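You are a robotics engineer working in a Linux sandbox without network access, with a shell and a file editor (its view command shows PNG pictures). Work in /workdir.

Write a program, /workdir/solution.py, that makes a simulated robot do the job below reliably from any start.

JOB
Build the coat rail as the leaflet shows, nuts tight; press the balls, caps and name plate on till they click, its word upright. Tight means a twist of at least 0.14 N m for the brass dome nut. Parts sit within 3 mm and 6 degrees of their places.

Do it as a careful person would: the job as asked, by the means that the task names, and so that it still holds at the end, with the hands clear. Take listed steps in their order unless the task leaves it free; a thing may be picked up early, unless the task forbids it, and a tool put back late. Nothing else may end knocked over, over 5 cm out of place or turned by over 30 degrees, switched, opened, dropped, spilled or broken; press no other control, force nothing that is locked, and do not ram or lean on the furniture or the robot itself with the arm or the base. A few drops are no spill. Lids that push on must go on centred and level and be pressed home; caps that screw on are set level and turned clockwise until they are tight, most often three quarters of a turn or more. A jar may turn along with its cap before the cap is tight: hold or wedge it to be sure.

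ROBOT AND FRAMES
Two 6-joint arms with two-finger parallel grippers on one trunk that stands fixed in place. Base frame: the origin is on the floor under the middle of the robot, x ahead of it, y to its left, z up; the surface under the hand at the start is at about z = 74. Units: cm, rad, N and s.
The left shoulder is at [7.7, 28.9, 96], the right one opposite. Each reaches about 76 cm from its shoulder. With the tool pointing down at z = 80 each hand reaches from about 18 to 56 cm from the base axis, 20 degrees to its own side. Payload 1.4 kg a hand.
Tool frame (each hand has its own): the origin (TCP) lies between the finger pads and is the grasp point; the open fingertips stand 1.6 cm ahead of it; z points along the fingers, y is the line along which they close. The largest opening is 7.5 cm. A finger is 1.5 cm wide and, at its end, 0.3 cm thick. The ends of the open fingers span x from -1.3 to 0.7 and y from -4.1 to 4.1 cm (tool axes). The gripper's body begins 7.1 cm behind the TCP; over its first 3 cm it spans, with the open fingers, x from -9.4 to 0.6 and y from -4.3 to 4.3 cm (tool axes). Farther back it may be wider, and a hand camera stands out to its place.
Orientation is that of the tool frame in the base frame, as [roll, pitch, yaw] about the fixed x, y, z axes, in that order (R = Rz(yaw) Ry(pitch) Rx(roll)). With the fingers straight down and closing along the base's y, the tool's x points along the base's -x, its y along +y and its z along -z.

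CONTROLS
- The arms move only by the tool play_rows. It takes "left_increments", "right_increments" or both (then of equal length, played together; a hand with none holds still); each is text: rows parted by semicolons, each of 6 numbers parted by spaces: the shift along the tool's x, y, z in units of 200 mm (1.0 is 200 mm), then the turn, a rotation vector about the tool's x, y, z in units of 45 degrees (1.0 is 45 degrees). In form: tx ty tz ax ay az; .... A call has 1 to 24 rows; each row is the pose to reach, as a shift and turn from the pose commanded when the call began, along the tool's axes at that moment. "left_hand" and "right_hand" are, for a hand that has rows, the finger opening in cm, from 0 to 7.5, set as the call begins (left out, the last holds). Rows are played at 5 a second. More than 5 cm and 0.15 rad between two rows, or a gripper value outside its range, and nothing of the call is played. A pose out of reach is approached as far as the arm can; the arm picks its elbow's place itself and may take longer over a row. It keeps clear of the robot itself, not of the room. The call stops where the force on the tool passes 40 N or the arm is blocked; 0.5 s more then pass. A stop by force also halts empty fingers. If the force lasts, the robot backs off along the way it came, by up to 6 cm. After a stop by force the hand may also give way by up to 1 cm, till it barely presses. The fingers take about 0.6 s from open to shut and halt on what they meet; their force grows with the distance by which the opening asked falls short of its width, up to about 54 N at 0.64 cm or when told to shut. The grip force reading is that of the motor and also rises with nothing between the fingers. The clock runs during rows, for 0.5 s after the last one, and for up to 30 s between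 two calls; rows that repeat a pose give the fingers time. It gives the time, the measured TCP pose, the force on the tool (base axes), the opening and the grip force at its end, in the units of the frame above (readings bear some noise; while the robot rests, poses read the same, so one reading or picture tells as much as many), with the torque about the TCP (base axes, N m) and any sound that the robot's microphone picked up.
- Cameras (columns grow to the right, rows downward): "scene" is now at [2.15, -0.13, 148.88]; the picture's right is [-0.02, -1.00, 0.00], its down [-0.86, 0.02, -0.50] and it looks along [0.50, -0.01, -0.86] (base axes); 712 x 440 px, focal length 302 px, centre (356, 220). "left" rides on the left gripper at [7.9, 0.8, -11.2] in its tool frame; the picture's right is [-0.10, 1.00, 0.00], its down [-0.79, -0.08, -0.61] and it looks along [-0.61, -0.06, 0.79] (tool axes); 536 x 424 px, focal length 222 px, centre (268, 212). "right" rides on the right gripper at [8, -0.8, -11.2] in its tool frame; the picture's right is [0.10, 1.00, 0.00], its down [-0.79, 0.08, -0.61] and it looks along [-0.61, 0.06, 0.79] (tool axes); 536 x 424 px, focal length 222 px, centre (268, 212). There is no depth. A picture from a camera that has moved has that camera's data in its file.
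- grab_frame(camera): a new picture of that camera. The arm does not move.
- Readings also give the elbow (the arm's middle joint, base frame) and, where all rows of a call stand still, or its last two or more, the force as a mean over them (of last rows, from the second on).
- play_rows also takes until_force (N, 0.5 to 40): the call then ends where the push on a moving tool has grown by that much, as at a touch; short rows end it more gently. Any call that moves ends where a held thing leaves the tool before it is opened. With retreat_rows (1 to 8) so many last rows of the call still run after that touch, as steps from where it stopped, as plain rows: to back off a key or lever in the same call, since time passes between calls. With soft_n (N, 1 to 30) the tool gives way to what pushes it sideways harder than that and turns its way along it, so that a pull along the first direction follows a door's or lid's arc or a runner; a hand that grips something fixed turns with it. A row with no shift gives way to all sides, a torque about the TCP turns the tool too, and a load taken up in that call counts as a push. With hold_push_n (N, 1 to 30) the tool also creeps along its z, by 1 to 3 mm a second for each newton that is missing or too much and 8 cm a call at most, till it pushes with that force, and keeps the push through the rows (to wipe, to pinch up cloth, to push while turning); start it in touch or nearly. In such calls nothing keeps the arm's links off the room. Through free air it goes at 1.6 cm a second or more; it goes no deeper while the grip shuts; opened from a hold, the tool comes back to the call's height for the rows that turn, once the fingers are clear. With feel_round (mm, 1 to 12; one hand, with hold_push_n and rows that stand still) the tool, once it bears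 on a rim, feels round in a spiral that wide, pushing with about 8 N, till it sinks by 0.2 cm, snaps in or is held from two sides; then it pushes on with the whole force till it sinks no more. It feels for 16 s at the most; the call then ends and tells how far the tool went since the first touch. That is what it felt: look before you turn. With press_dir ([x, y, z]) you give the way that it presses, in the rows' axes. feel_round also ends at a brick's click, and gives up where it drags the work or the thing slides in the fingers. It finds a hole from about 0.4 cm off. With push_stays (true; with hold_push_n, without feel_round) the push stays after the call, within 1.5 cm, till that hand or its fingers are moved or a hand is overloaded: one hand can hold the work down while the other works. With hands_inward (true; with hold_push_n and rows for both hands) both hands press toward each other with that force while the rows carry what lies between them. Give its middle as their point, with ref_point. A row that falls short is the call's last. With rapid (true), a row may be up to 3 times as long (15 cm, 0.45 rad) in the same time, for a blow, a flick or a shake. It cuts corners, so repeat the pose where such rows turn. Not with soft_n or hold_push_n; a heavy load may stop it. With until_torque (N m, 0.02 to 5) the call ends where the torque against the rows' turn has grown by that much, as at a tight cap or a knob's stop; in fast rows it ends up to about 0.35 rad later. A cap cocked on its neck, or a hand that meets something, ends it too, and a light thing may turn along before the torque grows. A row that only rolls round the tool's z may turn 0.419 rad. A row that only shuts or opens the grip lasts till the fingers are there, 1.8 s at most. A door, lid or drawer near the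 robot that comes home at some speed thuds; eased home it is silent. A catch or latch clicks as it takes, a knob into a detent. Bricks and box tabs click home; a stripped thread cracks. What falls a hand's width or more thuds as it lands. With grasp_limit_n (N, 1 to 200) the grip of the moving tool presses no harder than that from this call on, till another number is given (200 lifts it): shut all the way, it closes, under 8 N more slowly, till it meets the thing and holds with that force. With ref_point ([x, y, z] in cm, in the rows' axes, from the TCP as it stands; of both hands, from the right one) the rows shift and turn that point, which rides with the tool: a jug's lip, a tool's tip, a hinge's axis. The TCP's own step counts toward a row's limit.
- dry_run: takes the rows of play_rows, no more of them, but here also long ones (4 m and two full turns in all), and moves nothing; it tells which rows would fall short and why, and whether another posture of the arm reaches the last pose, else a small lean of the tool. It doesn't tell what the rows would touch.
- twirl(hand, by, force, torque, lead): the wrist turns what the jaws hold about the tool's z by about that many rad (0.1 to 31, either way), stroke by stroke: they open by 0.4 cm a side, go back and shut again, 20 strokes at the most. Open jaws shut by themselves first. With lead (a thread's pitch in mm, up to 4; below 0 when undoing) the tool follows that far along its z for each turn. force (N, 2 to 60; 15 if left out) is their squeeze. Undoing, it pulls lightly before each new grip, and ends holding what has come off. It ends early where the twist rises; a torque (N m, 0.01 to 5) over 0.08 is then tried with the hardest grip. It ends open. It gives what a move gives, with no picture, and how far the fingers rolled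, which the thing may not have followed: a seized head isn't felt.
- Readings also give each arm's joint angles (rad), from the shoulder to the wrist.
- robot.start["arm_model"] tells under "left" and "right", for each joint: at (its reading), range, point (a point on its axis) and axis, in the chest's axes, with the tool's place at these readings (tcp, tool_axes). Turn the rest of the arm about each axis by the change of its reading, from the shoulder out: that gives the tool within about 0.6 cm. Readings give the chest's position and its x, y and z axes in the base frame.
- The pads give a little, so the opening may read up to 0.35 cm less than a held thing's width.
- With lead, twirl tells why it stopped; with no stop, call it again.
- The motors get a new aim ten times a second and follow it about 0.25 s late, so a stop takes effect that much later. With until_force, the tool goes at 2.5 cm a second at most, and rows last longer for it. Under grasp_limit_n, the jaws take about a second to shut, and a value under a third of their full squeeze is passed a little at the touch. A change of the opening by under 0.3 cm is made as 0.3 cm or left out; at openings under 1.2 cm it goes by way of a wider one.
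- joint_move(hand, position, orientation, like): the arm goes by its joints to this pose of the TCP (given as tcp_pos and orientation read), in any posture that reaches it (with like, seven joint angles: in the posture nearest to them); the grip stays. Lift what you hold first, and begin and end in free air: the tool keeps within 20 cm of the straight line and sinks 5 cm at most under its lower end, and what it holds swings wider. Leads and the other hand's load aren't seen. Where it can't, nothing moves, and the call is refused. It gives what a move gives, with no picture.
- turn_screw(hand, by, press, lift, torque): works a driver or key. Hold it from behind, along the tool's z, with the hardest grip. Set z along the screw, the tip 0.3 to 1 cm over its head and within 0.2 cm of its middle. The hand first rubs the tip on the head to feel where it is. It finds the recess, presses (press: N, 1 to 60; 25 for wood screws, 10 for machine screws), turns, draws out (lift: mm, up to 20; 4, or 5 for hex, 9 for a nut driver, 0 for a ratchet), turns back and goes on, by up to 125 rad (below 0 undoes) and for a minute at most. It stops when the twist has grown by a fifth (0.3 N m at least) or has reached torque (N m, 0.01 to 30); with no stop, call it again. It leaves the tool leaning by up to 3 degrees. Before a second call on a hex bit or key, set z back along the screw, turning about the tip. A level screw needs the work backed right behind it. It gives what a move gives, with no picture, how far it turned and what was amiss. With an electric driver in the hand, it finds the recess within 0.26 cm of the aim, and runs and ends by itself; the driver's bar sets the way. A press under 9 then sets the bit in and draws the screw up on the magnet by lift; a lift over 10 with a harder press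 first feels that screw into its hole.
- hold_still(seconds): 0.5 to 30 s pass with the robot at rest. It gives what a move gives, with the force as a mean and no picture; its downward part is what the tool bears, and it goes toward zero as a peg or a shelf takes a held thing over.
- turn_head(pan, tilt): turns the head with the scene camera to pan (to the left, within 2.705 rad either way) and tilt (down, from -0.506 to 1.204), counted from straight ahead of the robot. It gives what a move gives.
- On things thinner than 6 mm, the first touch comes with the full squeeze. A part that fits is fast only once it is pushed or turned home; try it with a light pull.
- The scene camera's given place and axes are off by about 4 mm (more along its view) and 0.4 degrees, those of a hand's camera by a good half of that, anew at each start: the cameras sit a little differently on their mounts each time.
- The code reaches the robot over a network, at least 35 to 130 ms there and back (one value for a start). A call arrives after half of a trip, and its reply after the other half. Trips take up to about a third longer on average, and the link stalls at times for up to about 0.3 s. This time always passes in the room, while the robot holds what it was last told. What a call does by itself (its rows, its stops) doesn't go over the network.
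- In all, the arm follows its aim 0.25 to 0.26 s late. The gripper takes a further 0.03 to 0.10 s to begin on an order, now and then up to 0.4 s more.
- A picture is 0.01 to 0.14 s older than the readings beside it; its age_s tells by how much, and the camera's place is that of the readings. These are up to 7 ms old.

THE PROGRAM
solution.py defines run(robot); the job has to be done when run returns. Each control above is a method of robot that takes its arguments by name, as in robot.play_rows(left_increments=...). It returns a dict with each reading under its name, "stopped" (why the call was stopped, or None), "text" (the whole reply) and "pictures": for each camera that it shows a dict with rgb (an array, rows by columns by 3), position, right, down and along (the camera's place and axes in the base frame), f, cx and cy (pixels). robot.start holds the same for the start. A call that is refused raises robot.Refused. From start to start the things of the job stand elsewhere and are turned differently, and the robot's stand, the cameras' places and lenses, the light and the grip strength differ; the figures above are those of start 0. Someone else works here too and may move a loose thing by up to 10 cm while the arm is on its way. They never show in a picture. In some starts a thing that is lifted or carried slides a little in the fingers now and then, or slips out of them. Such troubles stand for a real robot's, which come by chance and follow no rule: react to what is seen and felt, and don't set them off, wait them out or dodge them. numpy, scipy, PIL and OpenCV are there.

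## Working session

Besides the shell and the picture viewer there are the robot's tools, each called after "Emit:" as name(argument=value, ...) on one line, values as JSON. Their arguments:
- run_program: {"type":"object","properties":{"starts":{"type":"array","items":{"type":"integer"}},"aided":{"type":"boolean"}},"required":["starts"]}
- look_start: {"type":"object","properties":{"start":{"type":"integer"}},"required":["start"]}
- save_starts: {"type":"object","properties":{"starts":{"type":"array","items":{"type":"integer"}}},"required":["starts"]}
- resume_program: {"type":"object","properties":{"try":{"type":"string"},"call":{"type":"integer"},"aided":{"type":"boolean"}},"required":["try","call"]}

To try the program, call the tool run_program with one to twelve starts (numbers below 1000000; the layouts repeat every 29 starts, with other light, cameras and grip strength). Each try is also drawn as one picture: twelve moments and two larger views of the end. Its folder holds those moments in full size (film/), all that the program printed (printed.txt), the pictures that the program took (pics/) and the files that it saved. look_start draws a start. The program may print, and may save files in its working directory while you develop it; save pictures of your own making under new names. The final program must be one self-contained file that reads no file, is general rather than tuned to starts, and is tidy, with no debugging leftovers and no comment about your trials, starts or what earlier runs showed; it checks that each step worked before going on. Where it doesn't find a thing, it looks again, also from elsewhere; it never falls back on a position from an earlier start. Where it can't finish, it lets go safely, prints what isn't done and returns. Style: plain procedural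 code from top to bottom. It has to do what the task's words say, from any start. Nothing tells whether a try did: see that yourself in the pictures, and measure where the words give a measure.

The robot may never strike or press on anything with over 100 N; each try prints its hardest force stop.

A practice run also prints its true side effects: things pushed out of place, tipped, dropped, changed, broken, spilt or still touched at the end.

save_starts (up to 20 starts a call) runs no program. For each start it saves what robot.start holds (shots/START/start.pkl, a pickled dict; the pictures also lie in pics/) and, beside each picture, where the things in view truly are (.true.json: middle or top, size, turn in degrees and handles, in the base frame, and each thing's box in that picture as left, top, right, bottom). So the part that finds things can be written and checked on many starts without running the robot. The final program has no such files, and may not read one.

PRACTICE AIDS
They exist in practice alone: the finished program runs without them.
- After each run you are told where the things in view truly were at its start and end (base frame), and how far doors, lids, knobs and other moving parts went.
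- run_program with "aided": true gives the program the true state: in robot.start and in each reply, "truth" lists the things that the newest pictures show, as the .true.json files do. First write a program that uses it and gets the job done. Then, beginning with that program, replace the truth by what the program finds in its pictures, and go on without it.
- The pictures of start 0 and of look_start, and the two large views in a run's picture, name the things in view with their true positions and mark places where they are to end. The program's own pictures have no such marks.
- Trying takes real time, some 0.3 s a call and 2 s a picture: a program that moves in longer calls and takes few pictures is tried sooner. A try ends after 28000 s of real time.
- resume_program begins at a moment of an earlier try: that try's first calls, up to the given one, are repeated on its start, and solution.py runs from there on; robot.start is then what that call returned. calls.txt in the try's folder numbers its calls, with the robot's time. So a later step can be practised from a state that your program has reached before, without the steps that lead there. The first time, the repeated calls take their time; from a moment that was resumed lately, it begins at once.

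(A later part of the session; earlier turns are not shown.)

```bash
cd /workdir/dev; cat m1_base.py m1b_shapes.py
```

```text
"""Builds the coat rail: back plates, hooks, nuts, balls, caps and name plate.

The arms' readings are off by millimetres and degrees, so the program first
calibrates both arms from their own cameras.  Every part is then found with
the head camera, measured with a hand camera just before it is taken, turned
upright on the table where need be, fitted by feel and checked by sight.
Lengths are in cm, angles in rad, forces in N.
"""
from types import SimpleNamespace

import cv2
import numpy as np
from scipy import sparse
from scipy.optimize import least_squares, minimize
from scipy.spatial.transform import Rotation

cv2.setNumThreads(1)

# Everything that the program knows about the robot and the table.
W = SimpleNamespace()

TABLE = 74.0
UP = np.array([0.0, 0.0, 1.0])
SIDE = {"left": 1, "right": -1}


class Trouble(Exception):
    """A step did not work."""


# ---------------------------------------------------------------- geometry

def rot(axis, angle):
    """Rotation matrices about a coordinate axis."""
    angle = np.asarray(angle, float)
    i, j = (axis + 1) % 3, (axis + 2) % 3
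    m = np.zeros(angle.shape + (3, 3))
    m[..., axis, axis] = 1
    m[..., i, i] = m[..., j, j] = np.cos(angle)
    m[..., j, i] = np.sin(angle)
    m[..., i, j] = -m[..., j, i]
    return m


def turn(vector):
    return Rotation.from_rotvec(vector).as_matrix()


def turn_of(matrix):
    return Rotation.from_matrix(matrix).as_rotvec()


def pose(position=(0, 0, 0), axes=np.eye(3)):
    """4 x 4 poses from positions and axes (either may be a stack)."""
    position, axes = np.asarray(position, float), np.asarray(axes, float)
    t = np.zeros(np.broadcast_shapes(position.shape[:-1], axes.shape[:-2]) + (4, 4))
    t[..., :3, :3], t[..., :3, 3], t[..., 3, 3] = axes, position, 1
    return t


def inverse(t):
    axes = np.swapaxes(t[..., :3, :3], -1, -2)
    return pose(-(axes @ t[..., :3, 3:])[..., 0], axes)


def apply(t, points):
    """Points of a pose's own frame, in the outer frame."""
    points = np.asarray(points, float)
    if points.ndim == 1:
        return t[..., :3, :3] @ points + t[..., :3, 3]
    return points @ np.swapaxes(t[..., :3, :3], -1, -2) + t[..., None, :3, 3]


def shifted(t, by):
    """A pose moved along the base axes."""
    return pose(t[..., :3, 3] + by, t[..., :3, :3])


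def unit(v):
    return v / (np.linalg.norm(v, axis=-1, keepdims=True) + 1e-12)


def wrap(angle):
    return (angle + np.pi) % (2 * np.pi) - np.pi


def yaw_of(t):
    return np.arctan2(t[..., 1, 0], t[..., 0, 0])


def pointing(yaw, pitch=0.0, lean=0.0):
    """Tool axes: fingers down, facing yaw, pitched that way and leant sideways."""
    return rot(2, yaw) @ rot(1, -np.asarray(pitch)) @ rot(0, lean) @ np.diag([-1.0, 1, -1])


# -------------------------------------------------------------- kinematics
# Joints: azimuth, shoulder, elbow, wrist pitch, wrist lean, wrist roll.

UPPER_ARM, FOREARM, WRIST, HAND = 26.4, np.array([-6, 0, 24.5]), 7.4, np.array([4.4, 0, 16.63])
LOWEST = np.array([-2.4, -0.7, 0.4, -1.5, -1.2, -2.0])
HIGHEST = np.array([2.4, 1.9, 2.7, 1.5, 1.2, 2.0])
# Where a hand's camera sits in the tool frame, before calibration.
MOUNT = {"left": pose([7.95, 0.78, -11.21], turn([-0.4965, -0.548, 1.6012])),
         "right": pose([7.95, -0.78, -11.21], turn([-0.533, -0.4838, 1.415]))}


def arm_base(hand):
    return np.array([6.0, 30.0 * SIDE[hand], 96.0])


def forward(hand, q):
    axes = rot(2, q[..., 0])
    p = arm_base(hand) + axes @ [2.0, 0, 0]
    for joint, link in ((1, UPPER_ARM * UP), (2, FOREARM), (3, WRIST * UP)):
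        axes = axes @ rot(1, q[..., joint])
        p = p + axes @ link
    axes = axes @ rot(0, q[..., 4]) @ rot(2, q[..., 5])
    return pose(p + axes @ HAND, axes)


def backward(hand, t):
    """Joint angles for tool poses; the elbow reads 0 where they are out of reach."""
    w = apply(t, -HAND) - arm_base(hand)
    azimuth = np.arctan2(w[..., 1], w[..., 0])
    m = rot(2, -azimuth) @ t[..., :3, :3]
    pitch = np.arctan2(m[..., 0, 2], m[..., 2, 2]) % (2 * np.pi)
    x = np.hypot(w[..., 0], w[..., 1]) - 2 - WRIST * np.sin(pitch)
    z = w[..., 2] - WRIST * np.cos(pitch)
    fore = np.linalg.norm(FOREARM)
    cosine = (x * x + z * z - UPPER_ARM ** 2 - fore ** 2) / (2 * UPPER_ARM * fore)
    bend = np.arccos(np.clip(cosine, -1, 1))
    shoulder = np.arctan2(x, z) - np.arctan2(fore * np.sin(bend), UPPER_ARM + fore * np.cos(bend))
    elbow = bend + np.arctan2(-FOREARM[0], FOREARM[2])
    return np.stack([azimuth, shoulder, np.where(cosine < 1, elbow, 0), pitch - shoulder - elbow,
                     -np.arcsin(np.clip(m[..., 1, 2], -1, 1)),
                     np.arctan2(m[..., 1, 0], m[..., 1, 1])], -1)


def sag(q):
    """How far the links hang beyond their motors under their own weight."""
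    upper, fore, wrist = np.moveaxis(np.cumsum(q[..., 1:4], -1), -1, 0)
    ahead = (rot(1, wrist) @ rot(0, q[..., 4]))[..., 2]
    load4 = 0.73 * np.sin(wrist) + 0.71 * ahead[..., 0]
    load3 = load4 + 4.57 * np.sin(fore) - 1.12 * np.cos(fore)
    load = np.stack([0 * upper, load3 + 7.75 * np.sin(upper), load3, load4,
                     -0.71 * ahead[..., 1] * np.cos(wrist), 0 * upper], -1)
    return np.radians(load * [0, 0.04, 0.045, 0.31, 0.57, 0]
                      + np.tanh(20 * load) * [0, 0.18, 0.08, 0.105, 0.055, 0])


def footing(hand, errors):
    """How an arm's base is out of place.

    An arm's errors are 6 joint offsets, the shift and turn of its camera, and
    the shift and tilt of its base."""
    return pose(arm_base(hand) + errors[12:15], rot(0, errors[15]) @ rot(1, errors[16] - 0.008)) @ pose(-arm_base(hand))


def true_pose(hand, q, errors=None):
    """The tool's true pose at these motor angles."""
    errors = W.errors[hand] if errors is None else errors
    return footing(hand, errors) @ forward(hand, q + errors[:6] + sag(q))


def mount(hand, errors=None):
    errors = W.errors[hand] if errors is None else errors
    return shifted(MOUNT[hand] @ pose(axes=turn(errors[9:12])), errors[6:9])


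def motors_for(hand, t):
    q = backward(hand, inverse(footing(hand, W.errors[hand])) @ t) - W.errors[hand][:6]
    return q - sag(q)


def joint_room(q):
    """The least distance of the joints from their ends; below 0 is out of reach."""
    return np.minimum(q - LOWEST, HIGHEST - q).min(-1)


def read_pose(hand):
    axes = Rotation.from_euler("xyz", W.reply[hand + "_orientation"]).as_matrix()
    return pose(W.reply[hand + "_tcp_pos"], axes)


def motors(hand):
    return backward(hand, read_pose(hand))


def tool(hand):
    return true_pose(hand, motors(hand))


def force(hand):
    return np.array(W.reply[hand + "_contact_force"], float)


def gap(hand):
    return W.reply[hand + "_finger_gap"]


# ------------------------------------------------------------------ motion

def steps_between(poses):
    """Shift and turn from each pose of a path to the next."""
    shift = np.linalg.norm(np.diff(poses[:, :3, 3], axis=0), axis=1)
    return shift, Rotation.from_matrix((inverse(poses[:-1]) @ poses[1:])[:, :3, :3]).magnitude()


def line(start, end, step=1.0, swing=0.1):
    """Poses on the straight way from one to the other, without the first."""
    shift, spin = end[:3, 3] - start[:3, 3], turn_of(end[:3, :3] @ start[:3, :3].T)
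    n = int(max(np.linalg.norm(shift) / step, np.linalg.norm(spin) / swing) + 0.999) or 1
    part = np.arange(1, n + 1)[:, None] / n
    return pose(start[:3, 3] + part * shift, turn(part * spin) @ start[:3, :3])


def play(hand, path, opening=None, free=True, **options):
    """Plays true tool poses as rows.  Returns whether all of them were played.

    W.aim holds the pose that the motors were last told.  After a move through
    free air it is drawn toward the reading, so that repeating a pose closes in
    on it."""
    rows = forward(hand, motors_for(hand, np.asarray(path)))
    shift, spin = steps_between(np.concatenate([W.aim[hand][None], rows]))
    most = 0.44 if options.get("rapid") else 0.145
    if shift.max() > 4.8 or spin.max() > most:
        ends = zip([W.aim[hand]] + list(rows), rows)
        rows = np.concatenate([line(a, b, 4.8, most) for a, b in ends])
    if opening is not None:
        options[hand + "_hand"] = float(np.clip(opening, 0, 7.5))
    for first in range(0, len(rows), 24):
        batch = rows[first:first + 24]
        local = inverse(W.aim[hand]) @ batch
        numbers = np.c_[local[:, :3, 3] / 20, turn_of(local[:, :3, :3]) / (np.pi / 4)]
        options[hand + "_increments"] = ";".join(" ".join("%.5f" % x for x in row) for row in numbers)
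        W.reply = W.robot.play_rows(**options)
        options.pop(hand + "_hand", None)
        if W.reply["stopped"] or "out of reach" in W.reply["text"]:
            W.aim[hand] = read_pose(hand)
            return False
        W.aim[hand] = batch[-1]
    if free:
        reading = read_pose(hand)
        spin = turn_of(reading[:3, :3] @ W.aim[hand][:3, :3].T)
        W.aim[hand] = pose((W.aim[hand][:3, 3] + reading[:3, 3]) / 2, turn(spin / 2) @ W.aim[hand][:3, :3])
    return True


def aimed(hand):
    """The true pose that the hand was last sent to."""
    return true_pose(hand, backward(hand, W.aim[hand]))


def settle(hand, target, within=0.06, point=(0, 0, 0), tries=6):
    """Repeats a pose in free air till a point of the tool rests that near its place."""
    for _ in range(tries):
        if np.linalg.norm((apply(tool(hand), point) - apply(target, point)) * [1, 1, 0.6]) < within:
            break
        play(hand, [target])


def parking(hand):
    """A pose that leaves the head's view free.  A wall stands close on the right."""
    yaw, out = (1.6, 32) if hand == "left" else (-0.45, 22)
    return pose(arm_base(hand) + rot(2, yaw) @ [out, 0, 2], pointing(yaw, 0.1))


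def begin(robot):
    W.robot, W.reply = robot, robot.start
    W.errors = {hand: np.zeros(17) for hand in SIDE}
    W.aim = {hand: read_pose(hand) for hand in SIDE}
    W.head_error = np.zeros(6)
    W.parts, W.fitted, W.held, W.working = [], [], None, None


# ------------------------------------------------------------------ shapes
# A shape is a list of convex pieces, each given by its corners.

def lathe(profile, at=(0, 0, 0), n=20):
    """A round piece from its (radius, height) profile."""
    around = np.linspace(0, 2 * np.pi, n, endpoint=False)
    return np.array([(r * np.cos(a), r * np.sin(a), z) for r, z in profile for a in around]) + at


def slab(half_x, half_y, low, high, radius=0.0, at=(0, 0, 0)):
    """A box whose upright edges are rounded."""
    corner = lathe([(radius, low), (radius, high)], n=16 if radius else 1)
    return np.concatenate([corner + [sx * (half_x - radius), sy * (half_y - radius), 0]
                           for sx in (1, -1) for sy in (1, -1)]) + at


def tube(spine, radius):
    """Pieces of a round rod that bends in the xz plane."""
    spine = np.asarray(spine, float)
    along = np.gradient(spine, axis=0)
    rings = [lathe([(radius, 0)], n=12) @ rot(1, np.arctan2(d[0], d[2])).T + p for p, d in zip(spine, along)]
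    return [np.r_[a, b] for a, b in zip(rings, rings[1:])]


# A finger, level by level from its tip: z, least x, thickness.  Its other edge runs along FINGER_EDGE.
FINGER = np.array([[1.6, -0.9, 0.2], [1.2, -1.3, 0.27], [0, -2.2, 0.5], [-1.2, -3.2, 0.9], [-2.6, -4.5, 1.5],
                   [-3.8, -6.0, 2.2], [-4.8, -8.0, 2.8], [-5.5, -9.4, 3.3], [-7.0, -9.4, 3.3]])
FINGER_EDGE = 0.7


def finger_shape(opening):
    levels = [np.array([(x, opening / 2 + y, z) for x in (least, FINGER_EDGE) for y in (0, thick)])
              for z, least, thick in FINGER]
    return [np.r_[a, b] * [1, side, 1] for a, b in zip(levels, levels[1:]) for side in (1, -1)]


# Every part's frame has its origin on the underside, and in the finished rail
# the rail's axes: x away from the robot, y along the rail, z up.
HOOK_TIP = np.array([-4.28, 0, 6.0])
HOOK_SPINE = [(-4.05, 0, 0.58), (-4.85, 0, 0.58), (-5.46, 0, 0.85), (-6.04, 0, 1.6), (-6.23, 0, 2.5),
              (-6.0, 0, 3.4), (-5.38, 0, 4.1), (-4.58, 0, 4.8), (-4.28, 0, 5.45)]
HOOK_PIN = lathe([(0.25, 0), (0.25, 0.75)], HOOK_TIP)
SHAPES = {
    "plate": [slab(3.88, 1.68, 0, 0.4, 0.65)],
    "hook": [slab(3.24, 0.9, 0, 0.43, 0.55, (-1.75, 0, 0)), *tube(HOOK_SPINE, 0.46),
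             lathe([(0.46, -0.6), (0.6, -0.15), (0.6, 0)], HOOK_TIP)],
    "nut": [lathe([(1.06, 0), (1.06, 1.07), (0.84, 1.4), (0.27, 1.7)])],
    "ball": [lathe([(0.62, 0), (1.1, 0.43), (1.1, 1.35), (0.9, 1.72), (0.45, 2.0)])],
    "cap": [lathe([(1.03, 0), (1.03, 0.88), (0.78, 1.15)])],
    "name": [slab(1.3, 2.77, 0, 1.0)]}
ROUND = ("nut", "ball", "cap")
MIDDLE = {kind: (np.concatenate(shape).min(0) + np.concatenate(shape).max(0)) / 2 for kind, shape in SHAPES.items()}
# The ways in which a part lies still, the upright one first.
RESTS = {"plate": [np.eye(3)],
         "hook": [np.eye(3), rot(0, 1.65), rot(0, -1.65)],
         "name": [np.eye(3), rot(1, np.pi), rot(1, np.pi / 2), rot(1, -np.pi / 2)],
         **{kind: [np.eye(3), rot(1, np.pi / 2), rot(1, -np.pi / 2), rot(1, np.pi)] for kind in ROUND}}

# The frames of the fixtures lie in the middle of their tops.
RAIL_TOP, STATIONS, STUD_X, PIN_X, SCREWS = 76.6, (14.5, 6.5, -6.5, -14.5), 1.7, -0.7, (19.25, -19.25)
STUD = lathe([(0.26, 0), (0.26, 1.48), (0.18, 1.58)])
PIN = lathe([(0.23, 0), (0.23, 0.95), (0.15, 1.05)])
SCREW = lathe([(0.5, 0), (0.5, 0.46)])
CLIP = slab(0.45, 1.96, 0, 0.38)
STEEL = ([STUD + [STUD_X, y, 0] for y in STATIONS] + [PIN + [PIN_X, y, 0] for y in STATIONS]
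         + [SCREW + [0, y, 0] for y in SCREWS] + [CLIP])
# Half sizes of the table top, the rail's jig, the plates' rack and the caps' peg board.
TOP, JIG, RACK, BOARD = (41.5, 80.0), (6.7, 23.0), (4.0, 14.7), (10.65, 8.05)
FIXTURES = {
    "table": [slab(*TOP, -9, 0), slab(90, 5, -9, 90, at=(0, -85.5, 0))],
    "rail": [slab(5, 21.15, -3, 0), slab(*JIG, -3, -2), slab(4, 22.8, -3, -0.6),
             *(slab(6.7, 3.5, -3, -0.6, at=(0, y, 0)) for y in (16.9, -16.9)), *STEEL],
    "rack": [slab(*RACK, -1, 0), *(slab(0.38, 14.5, -1, 0.9, at=(x, 0, 0)) for x in (2.45, -2.45))],
    "board": [slab(*BOARD, -1, 0), *(slab(0.6, 0.6, -1, 1.0, at=(5.35 * x, 5.35 * y, 0))
                                     for x in (-1.5, -0.5, 0.5, 1.5) for y in (-1, 0, 1))]}
# The leaflet leans back from its lower edge.
SHEET = np.array([[0, 21, 0], [0, -21, 0], [14.85, -21, 25.7], [14.85, 21, 25.7]])
# The platform that the arms stand on, in the base frame.
PLATFORM = slab(18, 44, 60, 89.5, at=(-2, 0, 0))
```

```bash
cd /workdir/dev; cat m2_vision.py m3_calib.py m4_colour.py m5_fit.py
```

```text
# ---------------------------------------------------------------- pictures

GRIPPER_OUTLINE = np.array([[90, 424], [78, 285], [190, 166], [350, 166], [480, 295], [460, 424]])


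def head_pose(view, error):
    return pose(view.given[:3, 3] + error[:3], turn(error[3:]) @ view.given[:3, :3])


def grab(camera):
    """A new picture with its camera's true pose."""
    picture = W.robot.grab_frame(camera=camera)["pictures"][camera]
    view = SimpleNamespace(camera=camera, rgb=picture["rgb"], f=picture["f"],
                           centre=np.array([picture["cx"], picture["cy"]]) - 0.5)
    if camera == "scene":
        axes = Rotation.from_matrix(np.c_[picture["right"], picture["down"], picture["along"]])
        view.given = pose(picture["position"], axes.as_matrix())
        view.pose = head_pose(view, W.head_error)
        view.arms = [[arm_base(hand), W.reply[hand + "_elbow"], *apply(tool(hand), [-HAND - WRIST * UP, -HAND / 3])]
                     for hand in SIDE]
    else:
        view.q, view.gap = motors(camera), gap(camera)
        view.tool = true_pose(camera, view.q)
        view.pose = view.tool @ mount(camera)
    return view


def project(view, points):
    """Pixel places of points; those behind the camera land far outside."""
    local = (np.asarray(points, float) - view.pose[:3, 3]) @ view.pose[:3, :3]
    depth = local[..., 2:]
    return np.where(depth > 1, local[..., :2] / np.maximum(depth, 1) * view.f + view.centre, -999.0)


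def rays(view, pixels):
    flat = (np.asarray(pixels, float) - view.centre) / view.f
    return unit(flat @ view.pose[:3, :2].T + view.pose[:3, 2])


def at_height(view, pixels, z):
    """Where the rays of these pixels meet a level plane."""
    ray, origin = rays(view, pixels), view.pose[:3, 3]
    return origin + ray * ((z - origin[2]) / np.minimum(ray[..., 2], -1e-3))[..., None]


def sample(image, pixels, method=cv2.INTER_LINEAR):
    """The image's values at these pixel places, 0 outside it."""
    pixels = np.asarray(pixels, np.float32)
    if not pixels.size:
        return np.zeros(pixels.shape[:-1] + image.shape[2:], image.dtype)
    values = cv2.remap(image, pixels.reshape(-1, pixels.shape[-2], 2), None, method)
    return values.reshape(pixels.shape[:-1] + image.shape[2:])


def level_grid(frame, half_x, half_y, step):
    """Points of a frame's xy plane, with x along the rows and y along the columns."""
    x, y = np.meshgrid(np.arange(-half_x, half_x + step / 2, step),
                       np.arange(-half_y, half_y + step / 2, step), indexing="ij")
    return frame[:3, 3] + x[..., None] * frame[:3, 0] + y[..., None] * frame[:3, 1]


def unhidden(view):
    """Mask of the pixels that the hand's own gripper cannot cover."""
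    mask = np.ones(view.rgb.shape[:2], np.uint8)
    if view.camera != "scene":
        cv2.fillPoly(mask, [GRIPPER_OUTLINE], 0)
    return mask


# ------------------------------------------------------------- calibration

# How large an arm's errors may be.
ARM_SPREAD = [0.006] * 3 + [0.06] * 3 + [0.22] * 3 + [0.003] * 3 + [1.2, 0.5, 0.4, 0.006, 0.006]
SHARED = 2 * len(ARM_SPREAD)


def table_features(view, sift):
    """Features of a picture, found where it is redrawn as if seen from above."""
    origin = view.pose[:3, 3]
    if view.camera == "scene":
        grid = level_grid(pose([W.rail[0, 3] - 4, W.rail[1, 3] - 10, TABLE + 1]), 22, 44, 0.1)
    else:
        ahead = unit(view.pose[:3, 2] * [1, 1, 0])
        grid = level_grid(pose(np.r_[origin[:2] + 8 * ahead[:2], TABLE + 1]), 26, 26, 0.1)
    pixels = project(view, grid)
    flat = sample(cv2.cvtColor(view.rgb, cv2.COLOR_RGB2GRAY), pixels, cv2.INTER_CUBIC)
    steep = np.linalg.norm((grid - origin)[..., :2], axis=-1) < 1.9 * (origin[2] - TABLE)
    mask = cv2.erode(sample(unhidden(view), pixels, cv2.INTER_NEAREST) * steep, np.ones((9, 9), np.uint8))
    found = {k.pt: k for k in sift.detect(flat, mask) if 2.2 < k.size < 20}
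    found = sorted(found.values(), key=lambda k: -k.response)[:600]
    if len(found) < 10:
        return None
    for k in found:
        k.angle = 0
    found, marks = sift.compute(flat, found)
    places = grid[0, 0] + np.array([(k.pt[1], k.pt[0], 0) for k in found]) * 0.1
    return SimpleNamespace(places=places, flat=(project(view, places) - view.centre) / view.f,
                           marks=np.sqrt(marks / (marks.sum(1, keepdims=True) + 1)))


def feature_tracks(features):
    """Groups of (picture, feature) that show one and the same spot."""
    parent = {}

    def root(key):
        while parent.setdefault(key, key) != key:
            key = parent[key]
        return key

    for i, a in enumerate(features):
        for j, b in enumerate(features[:i]):
            if a is None or b is None:
                continue
            likeness = a.marks @ b.marks.T
            for axis in (0, 1):
                likeness *= np.abs(a.places[:, None, axis] - b.places[:, axis]) < 5
            mine, theirs = np.arange(len(likeness)), likeness.argmax(1)
            best = likeness[mine, theirs]
            good = (likeness.argmax(0)[theirs] == mine) & (best > 0.9)
            likeness[mine, theirs] = 0
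            good &= 1 - best < 0.6 * (1 - likeness.max(1))
            if good.sum() < 12:
                continue
            mine, theirs = mine[good], theirs[good]
            _, fits = cv2.findEssentialMat(a.flat[mine], b.flat[theirs], np.eye(3), cv2.USAC_FAST, 0.99, 0.004, 200)
            if fits is not None and fits.sum() >= 10:
                for m, t in zip(mine[fits[:, 0] > 0], theirs[fits[:, 0] > 0]):
                    parent[root((i, m))] = root((j, t))
    groups = {}
    for key in list(parent):
        groups.setdefault(root(key), []).append(key)
    return [g for g in groups.values() if 3 <= len(g) == len({i for i, _ in g})]


def camera_poses(views, x):
    """The cameras' poses for the unknowns x: both arms' errors, then six for each picture."""
    own = x[SHARED:].reshape(-1, 6)
    poses = np.zeros((len(views), 4, 4))
    for hand, errors in zip(SIDE, x[:SHARED].reshape(2, -1)):
        mine = [i for i, v in enumerate(views) if v.camera == hand]
        q = np.array([views[i].q for i in mine]) + own[mine]
        poses[mine] = true_pose(hand, q, errors) @ mount(hand, errors)
    poses[0] = head_pose(views[0], own[0])
    return poses


def pose_slopes(views, x):
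    """How every camera shifts and turns with each unknown."""
    poses, n = camera_poses(views, x), len(views)
    slopes = np.zeros((n, 6, len(x)))
    for j in range(SHARED + 6):
        which = np.full(n, j) if j < SHARED else np.arange(j, len(x), 6)
        nudged = x.copy()
        nudged[which] += 1e-5
        moved = camera_poses(views, nudged)
        spin = turn_of(moved[:, :3, :3] @ np.swapaxes(poses[:, :3, :3], 1, 2))
        slopes[np.arange(n), :, which] = np.c_[moved[:, :3, 3] - poses[:, :3, 3], spin] / 1e-5
    return poses, slopes.reshape(6 * n, -1)


def adjust_bundle(views):
    """Finds the errors of the arms and the head from pictures of the table.

    The first picture is the head's.  Returns whether both hands' pictures agree well."""
    sift = cv2.SIFT_create(contrastThreshold=0.008, edgeThreshold=8)
    features = [table_features(view, sift) for view in views]
    tracks = feature_tracks(features)
    if len(tracks) < 60:
        return False
    shot = np.array([i for track in tracks for i, _ in track])
    spot = np.array([k for k, track in enumerate(tracks) for _ in track])
    seen = np.array([features[i].flat[m] for track in tracks for i, m in track])
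    points = np.array([np.mean([features[i].places[m] for i, m in track], 0) for track in tracks])
    focal = np.array([v.f for v in views])[shot, None]
    n = 6 * len(views)
    play_in_gears = np.array([0.002, 0.0005, 0.0005, 0.0008, 0.0008, 0.0008])
    x = np.r_[W.errors["left"], W.errors["right"], W.head_error, np.zeros(n - 6)]
    rows = np.repeat(np.arange(2 * len(shot)), 9)
    columns = np.repeat(np.c_[shot[:, None] * 6 + np.arange(6), n + spot[:, None] * 3 + np.arange(3)], 2, 0)
    for step in range(24):
        poses, slopes = pose_slopes(views, x)
        reach = points[spot] - poses[shot, :3, 3]
        local = np.einsum("nji,nj->ni", poses[shot, :3, :3], reach)
        flat = local[:, :2] / local[:, 2:]
        miss = (flat - seen) * focal
        size = np.linalg.norm(miss, axis=1)
        weight = (1 + (size / max(0.4, 20 * 0.6 ** step)) ** 2) ** -0.5 / 0.3
        by_point = np.concatenate([np.broadcast_to(np.eye(2), (len(shot), 2, 2)), -flat[..., None]], 2)
        by_point = (by_point * (focal / local[:, 2:])[..., None]) @ np.swapaxes(poses[shot, :3, :3], 1, 2)
        blocks = np.concatenate([-by_point, np.cross(by_point, reach[:, None]), by_point], 2)
        jacobian = sparse.csr_matrix(((blocks * weight[:, None, None]).ravel(), (rows, columns.ravel())))
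        # Spots on bare surfaces are held to their known heights, the others only loosely.
        if step % 8 == 0:
            views[0].pose = poses[0]
            heights = bare_height(views[0], points)
        bare = np.isfinite(heights)
        off = (points[:, 2:] - np.where(bare, heights, TABLE + 1)[:, None]) * UP
        hold = np.full(points.shape, 1e-2)
        hold[:, 2] = np.where(bare, 1 / (0.08 ** 2 + 2 * off[:, 2] ** 2), 0.05)
        normal = (jacobian.T @ jacobian + sparse.diags(np.r_[np.zeros(n), hold.ravel()])).tocsr()
        pull = jacobian.T @ (miss * weight[:, None]).ravel() + np.r_[np.zeros(n), (hold * off).ravel()]
        cross, inner = normal[:n, n:], normal[n:, n:].tobsr((3, 3))
        inner.data = np.linalg.inv(inner.data)
        reduced = (normal[:n, :n] - cross @ inner @ cross.T).toarray()
        # A picture that disagrees with its readings is tied to them less.
        odd = np.linalg.norm(x[SHARED + 6:].reshape(-1, 6) / play_in_gears, axis=1) * (step > 7)
        own_spread = np.outer(np.maximum(odd / 2.5, 1), play_in_gears)
        stiffness = np.r_[ARM_SPREAD * 2, [0.4] * 3, [0.007] * 3, own_spread.ravel()] ** -2.0
        change = -np.linalg.solve(slopes.T @ reduced @ slopes + np.diag(stiffness),
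                                  slopes.T @ (pull[:n] - cross @ (inner @ pull[n:])) + stiffness * x)
        x = x + change
        points = points - (inner @ (pull[n:] + cross.T @ (slopes @ change))).reshape(-1, 3)
    W.errors = dict(zip(SIDE, x[:SHARED].reshape(2, -1)))
    W.head_error = x[SHARED:SHARED + 6]
    for view, t in zip(views, camera_poses(views, x)):
        view.pose = t
    counts = np.bincount(shot[size < 1], minlength=len(views))
    note("bundle", len(tracks), [(int((heights == h).sum()), np.median(off[heights == h, 2]).round(2)) for h in np.unique(heights[bare])], counts, np.median(size), W.errors, W.head_error); D.x = x
    return all(sum(c >= 15 for v, c in zip(views, counts) if v.camera == hand) >= 9 for hand in SIDE)


# ----------------------------------------------------------------- colours

PLATES = ("red", "yellow", "green", "blue")


def ramp(x, low, high):
    return np.clip((x - low) / (high - low), 0, 1)


def table_colour(view):
    """The picture's colour of the grey table top."""
    centre = [48, 10, TABLE] if view.camera == "scene" else view.pose[:3, 3] * [1, 1, 0] + [5, 0, TABLE]
    pixels = project(view, level_grid(pose(centre), 20, 45, 0.7))
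    seen = sample(unhidden(view), pixels, cv2.INTER_NEAREST) > 0
    rgb = sample(view.rgb, pixels)[seen].astype(float)
    top = rgb.max(1)
    return np.median(rgb[(top - rgb.min(1) < 0.22 * top) & (top > 65) & (top < 175)], 0)


def balanced(view):
    """The picture with white as neutral and the table's brightness as 1."""
    return (view.rgb / (table_colour(view) * [1.075, 1.03, 1])).astype(np.float32)


def likeness(kind, rgb):
    """How well balanced colours suit a material, from 0 to 1."""
    hue, strength, value = np.moveaxis(cv2.cvtColor(rgb.reshape(1, -1, 3), cv2.COLOR_RGB2HSV).reshape(rgb.shape), -1, 0)
    if kind == "table":
        return ramp(strength, 0.2, 0.14) * ramp(np.abs(value - 1), 0.35, 0.25) * ramp(rgb[..., 2] - rgb[..., 0], 0, 0.03)
    if kind in ("ball", "name"):
        return ramp(strength, 0.2, 0.1) * ramp(value, 1.15, 1.4)
    if kind == "china":
        warm = ramp(rgb[..., 0] - rgb[..., 2], -0.01, 0.04) * ramp(value, 0.55, 0.8)
        return ramp(strength, 0.3, 0.2) * np.maximum(warm, ramp(value, 1.15, 1.4))
    if kind == "steel":
        return ramp(strength, 0.3, 0.18) * ramp(value, 0.3, 0.5)
    if kind == "hook":
        return ramp(value, 0.7, 0.35) * ramp(strength * value, 0.2, 0.12)
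    middle, width, least = {"wood": (31, 6, 0.12), "nut": (44, 10, 0.2), "cap": (18, 9, 0.3), "red": (0, 12, 0.25),
                            "yellow": (44, 8, 0.25), "green": (126, 40, 0.2), "blue": (217, 25, 0.3)}[kind]
    return ramp(np.abs((hue - middle + 180) % 360 - 180), width + 1.5, width - 1.5) * ramp(strength, least, least + 0.1)


# -------------------------------------------------------- fitting outlines

def contour(view, shape, t, spacing=2.0):
    """Spots on a shape's outline: its own points there, their pixels and the outward normals."""
    points, normals, edges = [shape[0][:0]], [np.zeros((0, 2))], []
    for piece in shape:
        pixels = project(view, apply(t, piece[:, :3]))
        if pixels.min() < -300 or pixels.max() > 1000:
            continue
        order = cv2.convexHull(pixels.astype(np.float32), returnPoints=False)[:, 0]
        order = np.r_[order, order[0]]
        sides = np.diff(pixels[order], axis=0)
        ends = np.r_[0, np.cumsum(np.hypot(*sides.T) + 1e-9)]
        at = np.arange(0.5, ends[-1] / spacing) * spacing
        k = np.searchsorted(ends, at) - 1
        share = ((at - ends[k]) / (ends[k + 1] - ends[k]))[:, None]
        outward = unit(sides @ [[0, -1], [1, 0]])
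        points.append(piece[order[k]] * (1 - share) + piece[order[k + 1]] * share)
        normals.append(outward[k])
        edges.append((outward, (outward * pixels[order[:-1]]).sum(1)))
    points, normals = np.concatenate(points), np.concatenate(normals)
    pixels = project(view, apply(t, points[:, :3]))
    keep = sample(view.free, pixels, cv2.INTER_NEAREST) > 0
    for outward, limit in edges if len(edges) > 1 else []:
        keep &= ((pixels + 0.7 * normals) @ outward.T - limit).max(1) > 0
    return points[keep], pixels[keep], normals[keep]


def paint(view, shape, t, margin=0):
    """Mask of the pixels that a shape covers."""
    mask = np.zeros(view.rgb.shape[:2], np.uint8)
    for piece in shape:
        pixels = project(view, apply(t, piece))
        if pixels.min() > -900:
            cv2.fillConvexPoly(mask, cv2.convexHull(np.round(pixels).astype(np.int32)), 1)
    return cv2.dilate(mask, np.ones((2 * margin + 1,) * 2, np.uint8))


def prepare(view):
    """Adds the balanced colours, and the mask of what the robot leaves free."""
    view.colours = balanced(view)
    view.free = np.pad(np.ones(np.subtract(view.rgb.shape[:2], 6), np.uint8), 3)
    if view.camera != "scene":
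        view.free &= 1 - paint(view, finger_shape(view.gap), view.tool, 3)
    else:
        cube = slab(4.5, 4.5, -4.5, 4.5, 4)
        links = [np.r_[cube + a, cube + b] for joints in view.arms for a, b in zip(joints, joints[1:])]
        view.free &= 1 - paint(view, links, np.eye(4))
    return view


def edge_scores(view, material, pixels, normals, reach):
    """How much each offset along the normals looks like the material's border, from 0 to 1."""
    n = int(2 * reach)
    colours = sample(view.colours, pixels[:, None] + np.arange(-n - 6, n + 7)[:, None] / 2 * normals[:, None])
    tones = colours @ np.array([[0.3, 1.2, -1.5], [0.4, 0, 3], [0.3, -1.2, -1.5]], np.float32)
    step = np.linalg.norm(tones[:, 8:-4] - tones[:, 4:-8], axis=-1)
    step = (step / (0.1 + cv2.dilate(step, np.ones((1, 9))))) ** 2
    like = cv2.blur(likeness(material, colours), (3, 1))
    inside, outside = like[:, 2:-10], like[:, 10:-2]
    return np.arange(-n, n + 1) / 2, step * np.clip(0.25 + 0.75 * inside - 0.5 * outside, 0, 1).astype(np.float32)


def fit(views, models, t, spread, reaches=(6, 3, 2.5), axes=np.eye(3), slack=0.002):
    """Moves a pose till its models' outlines lie on the pictures' edges.

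    models lists (material, shape); spread is how far the pose may be off along
    and about the axes.  The first joint's backlash lets each picture be off by
    the angle slack.  Returns the pose and how well it fits in each picture."""
    middle = apply(t, np.concatenate([piece for _, shape in models for piece in shape]).mean(0))
    stiffness = np.r_[spread, np.full(len(views), slack + 1e-6)] ** -2.0
    x = np.zeros(len(stiffness))

    def moved(swivel=0.0, pivot=np.zeros(3)):
        own = pose(middle + axes @ x[:3], turn(axes @ x[3:6])) @ shifted(t, -middle)
        return pose(pivot, rot(2, -swivel)) @ shifted(own, -pivot)

    for reach in reaches:
        slopes, scores, owners = [], [], []
        for i, view in enumerate(views):
            pivot = arm_base(view.camera) if view.camera in SIDE else np.zeros(3)
            now = moved(x[6 + i], pivot)
            for material, shape in models:
                points, pixels, normals = contour(view, shape, now)
                if len(points):
                    points = apply(now, points)
                    depth = (points - view.pose[:3, 3]) @ view.pose[:3, 2]
                    slope = np.c_[normals * view.f, -((pixels - view.centre) * normals).sum(1)]
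                    slope = slope @ view.pose[:3, :3].T / depth[:, None]
                    swivel = np.outer(np.cross(slope, points - pivot)[:, 2], np.eye(len(views))[i])
                    slopes.append(np.c_[slope @ axes, np.cross(points - middle, slope) @ axes, swivel])
                    offsets, score = edge_scores(view, material, pixels, normals, reach)
                    scores.append(score)
                    owners += [i] * len(score)
        if not slopes:
            return t, np.zeros(len(views))
        slopes, scores, change = np.concatenate(slopes), np.concatenate(scores), 0 * x
        for blur in np.geomspace(reach / 2, max(reach / 6, 0.7), 10):
            weights = scores * np.exp(-0.5 * ((offsets - (slopes @ change)[:, None]) / blur) ** 2) / blur
            change = np.linalg.solve(slopes.T * weights.sum(1) @ slopes + np.diag(stiffness),
                                     slopes.T @ (weights @ offsets) - stiffness * x)
        x = x + change
    found = sample(scores, np.c_[2 * (slopes @ change - offsets[0]), np.arange(len(scores))])
    return moved(), np.bincount(owners, found, len(views)) / (np.bincount(owners, minlength=len(views)) + 5)
```

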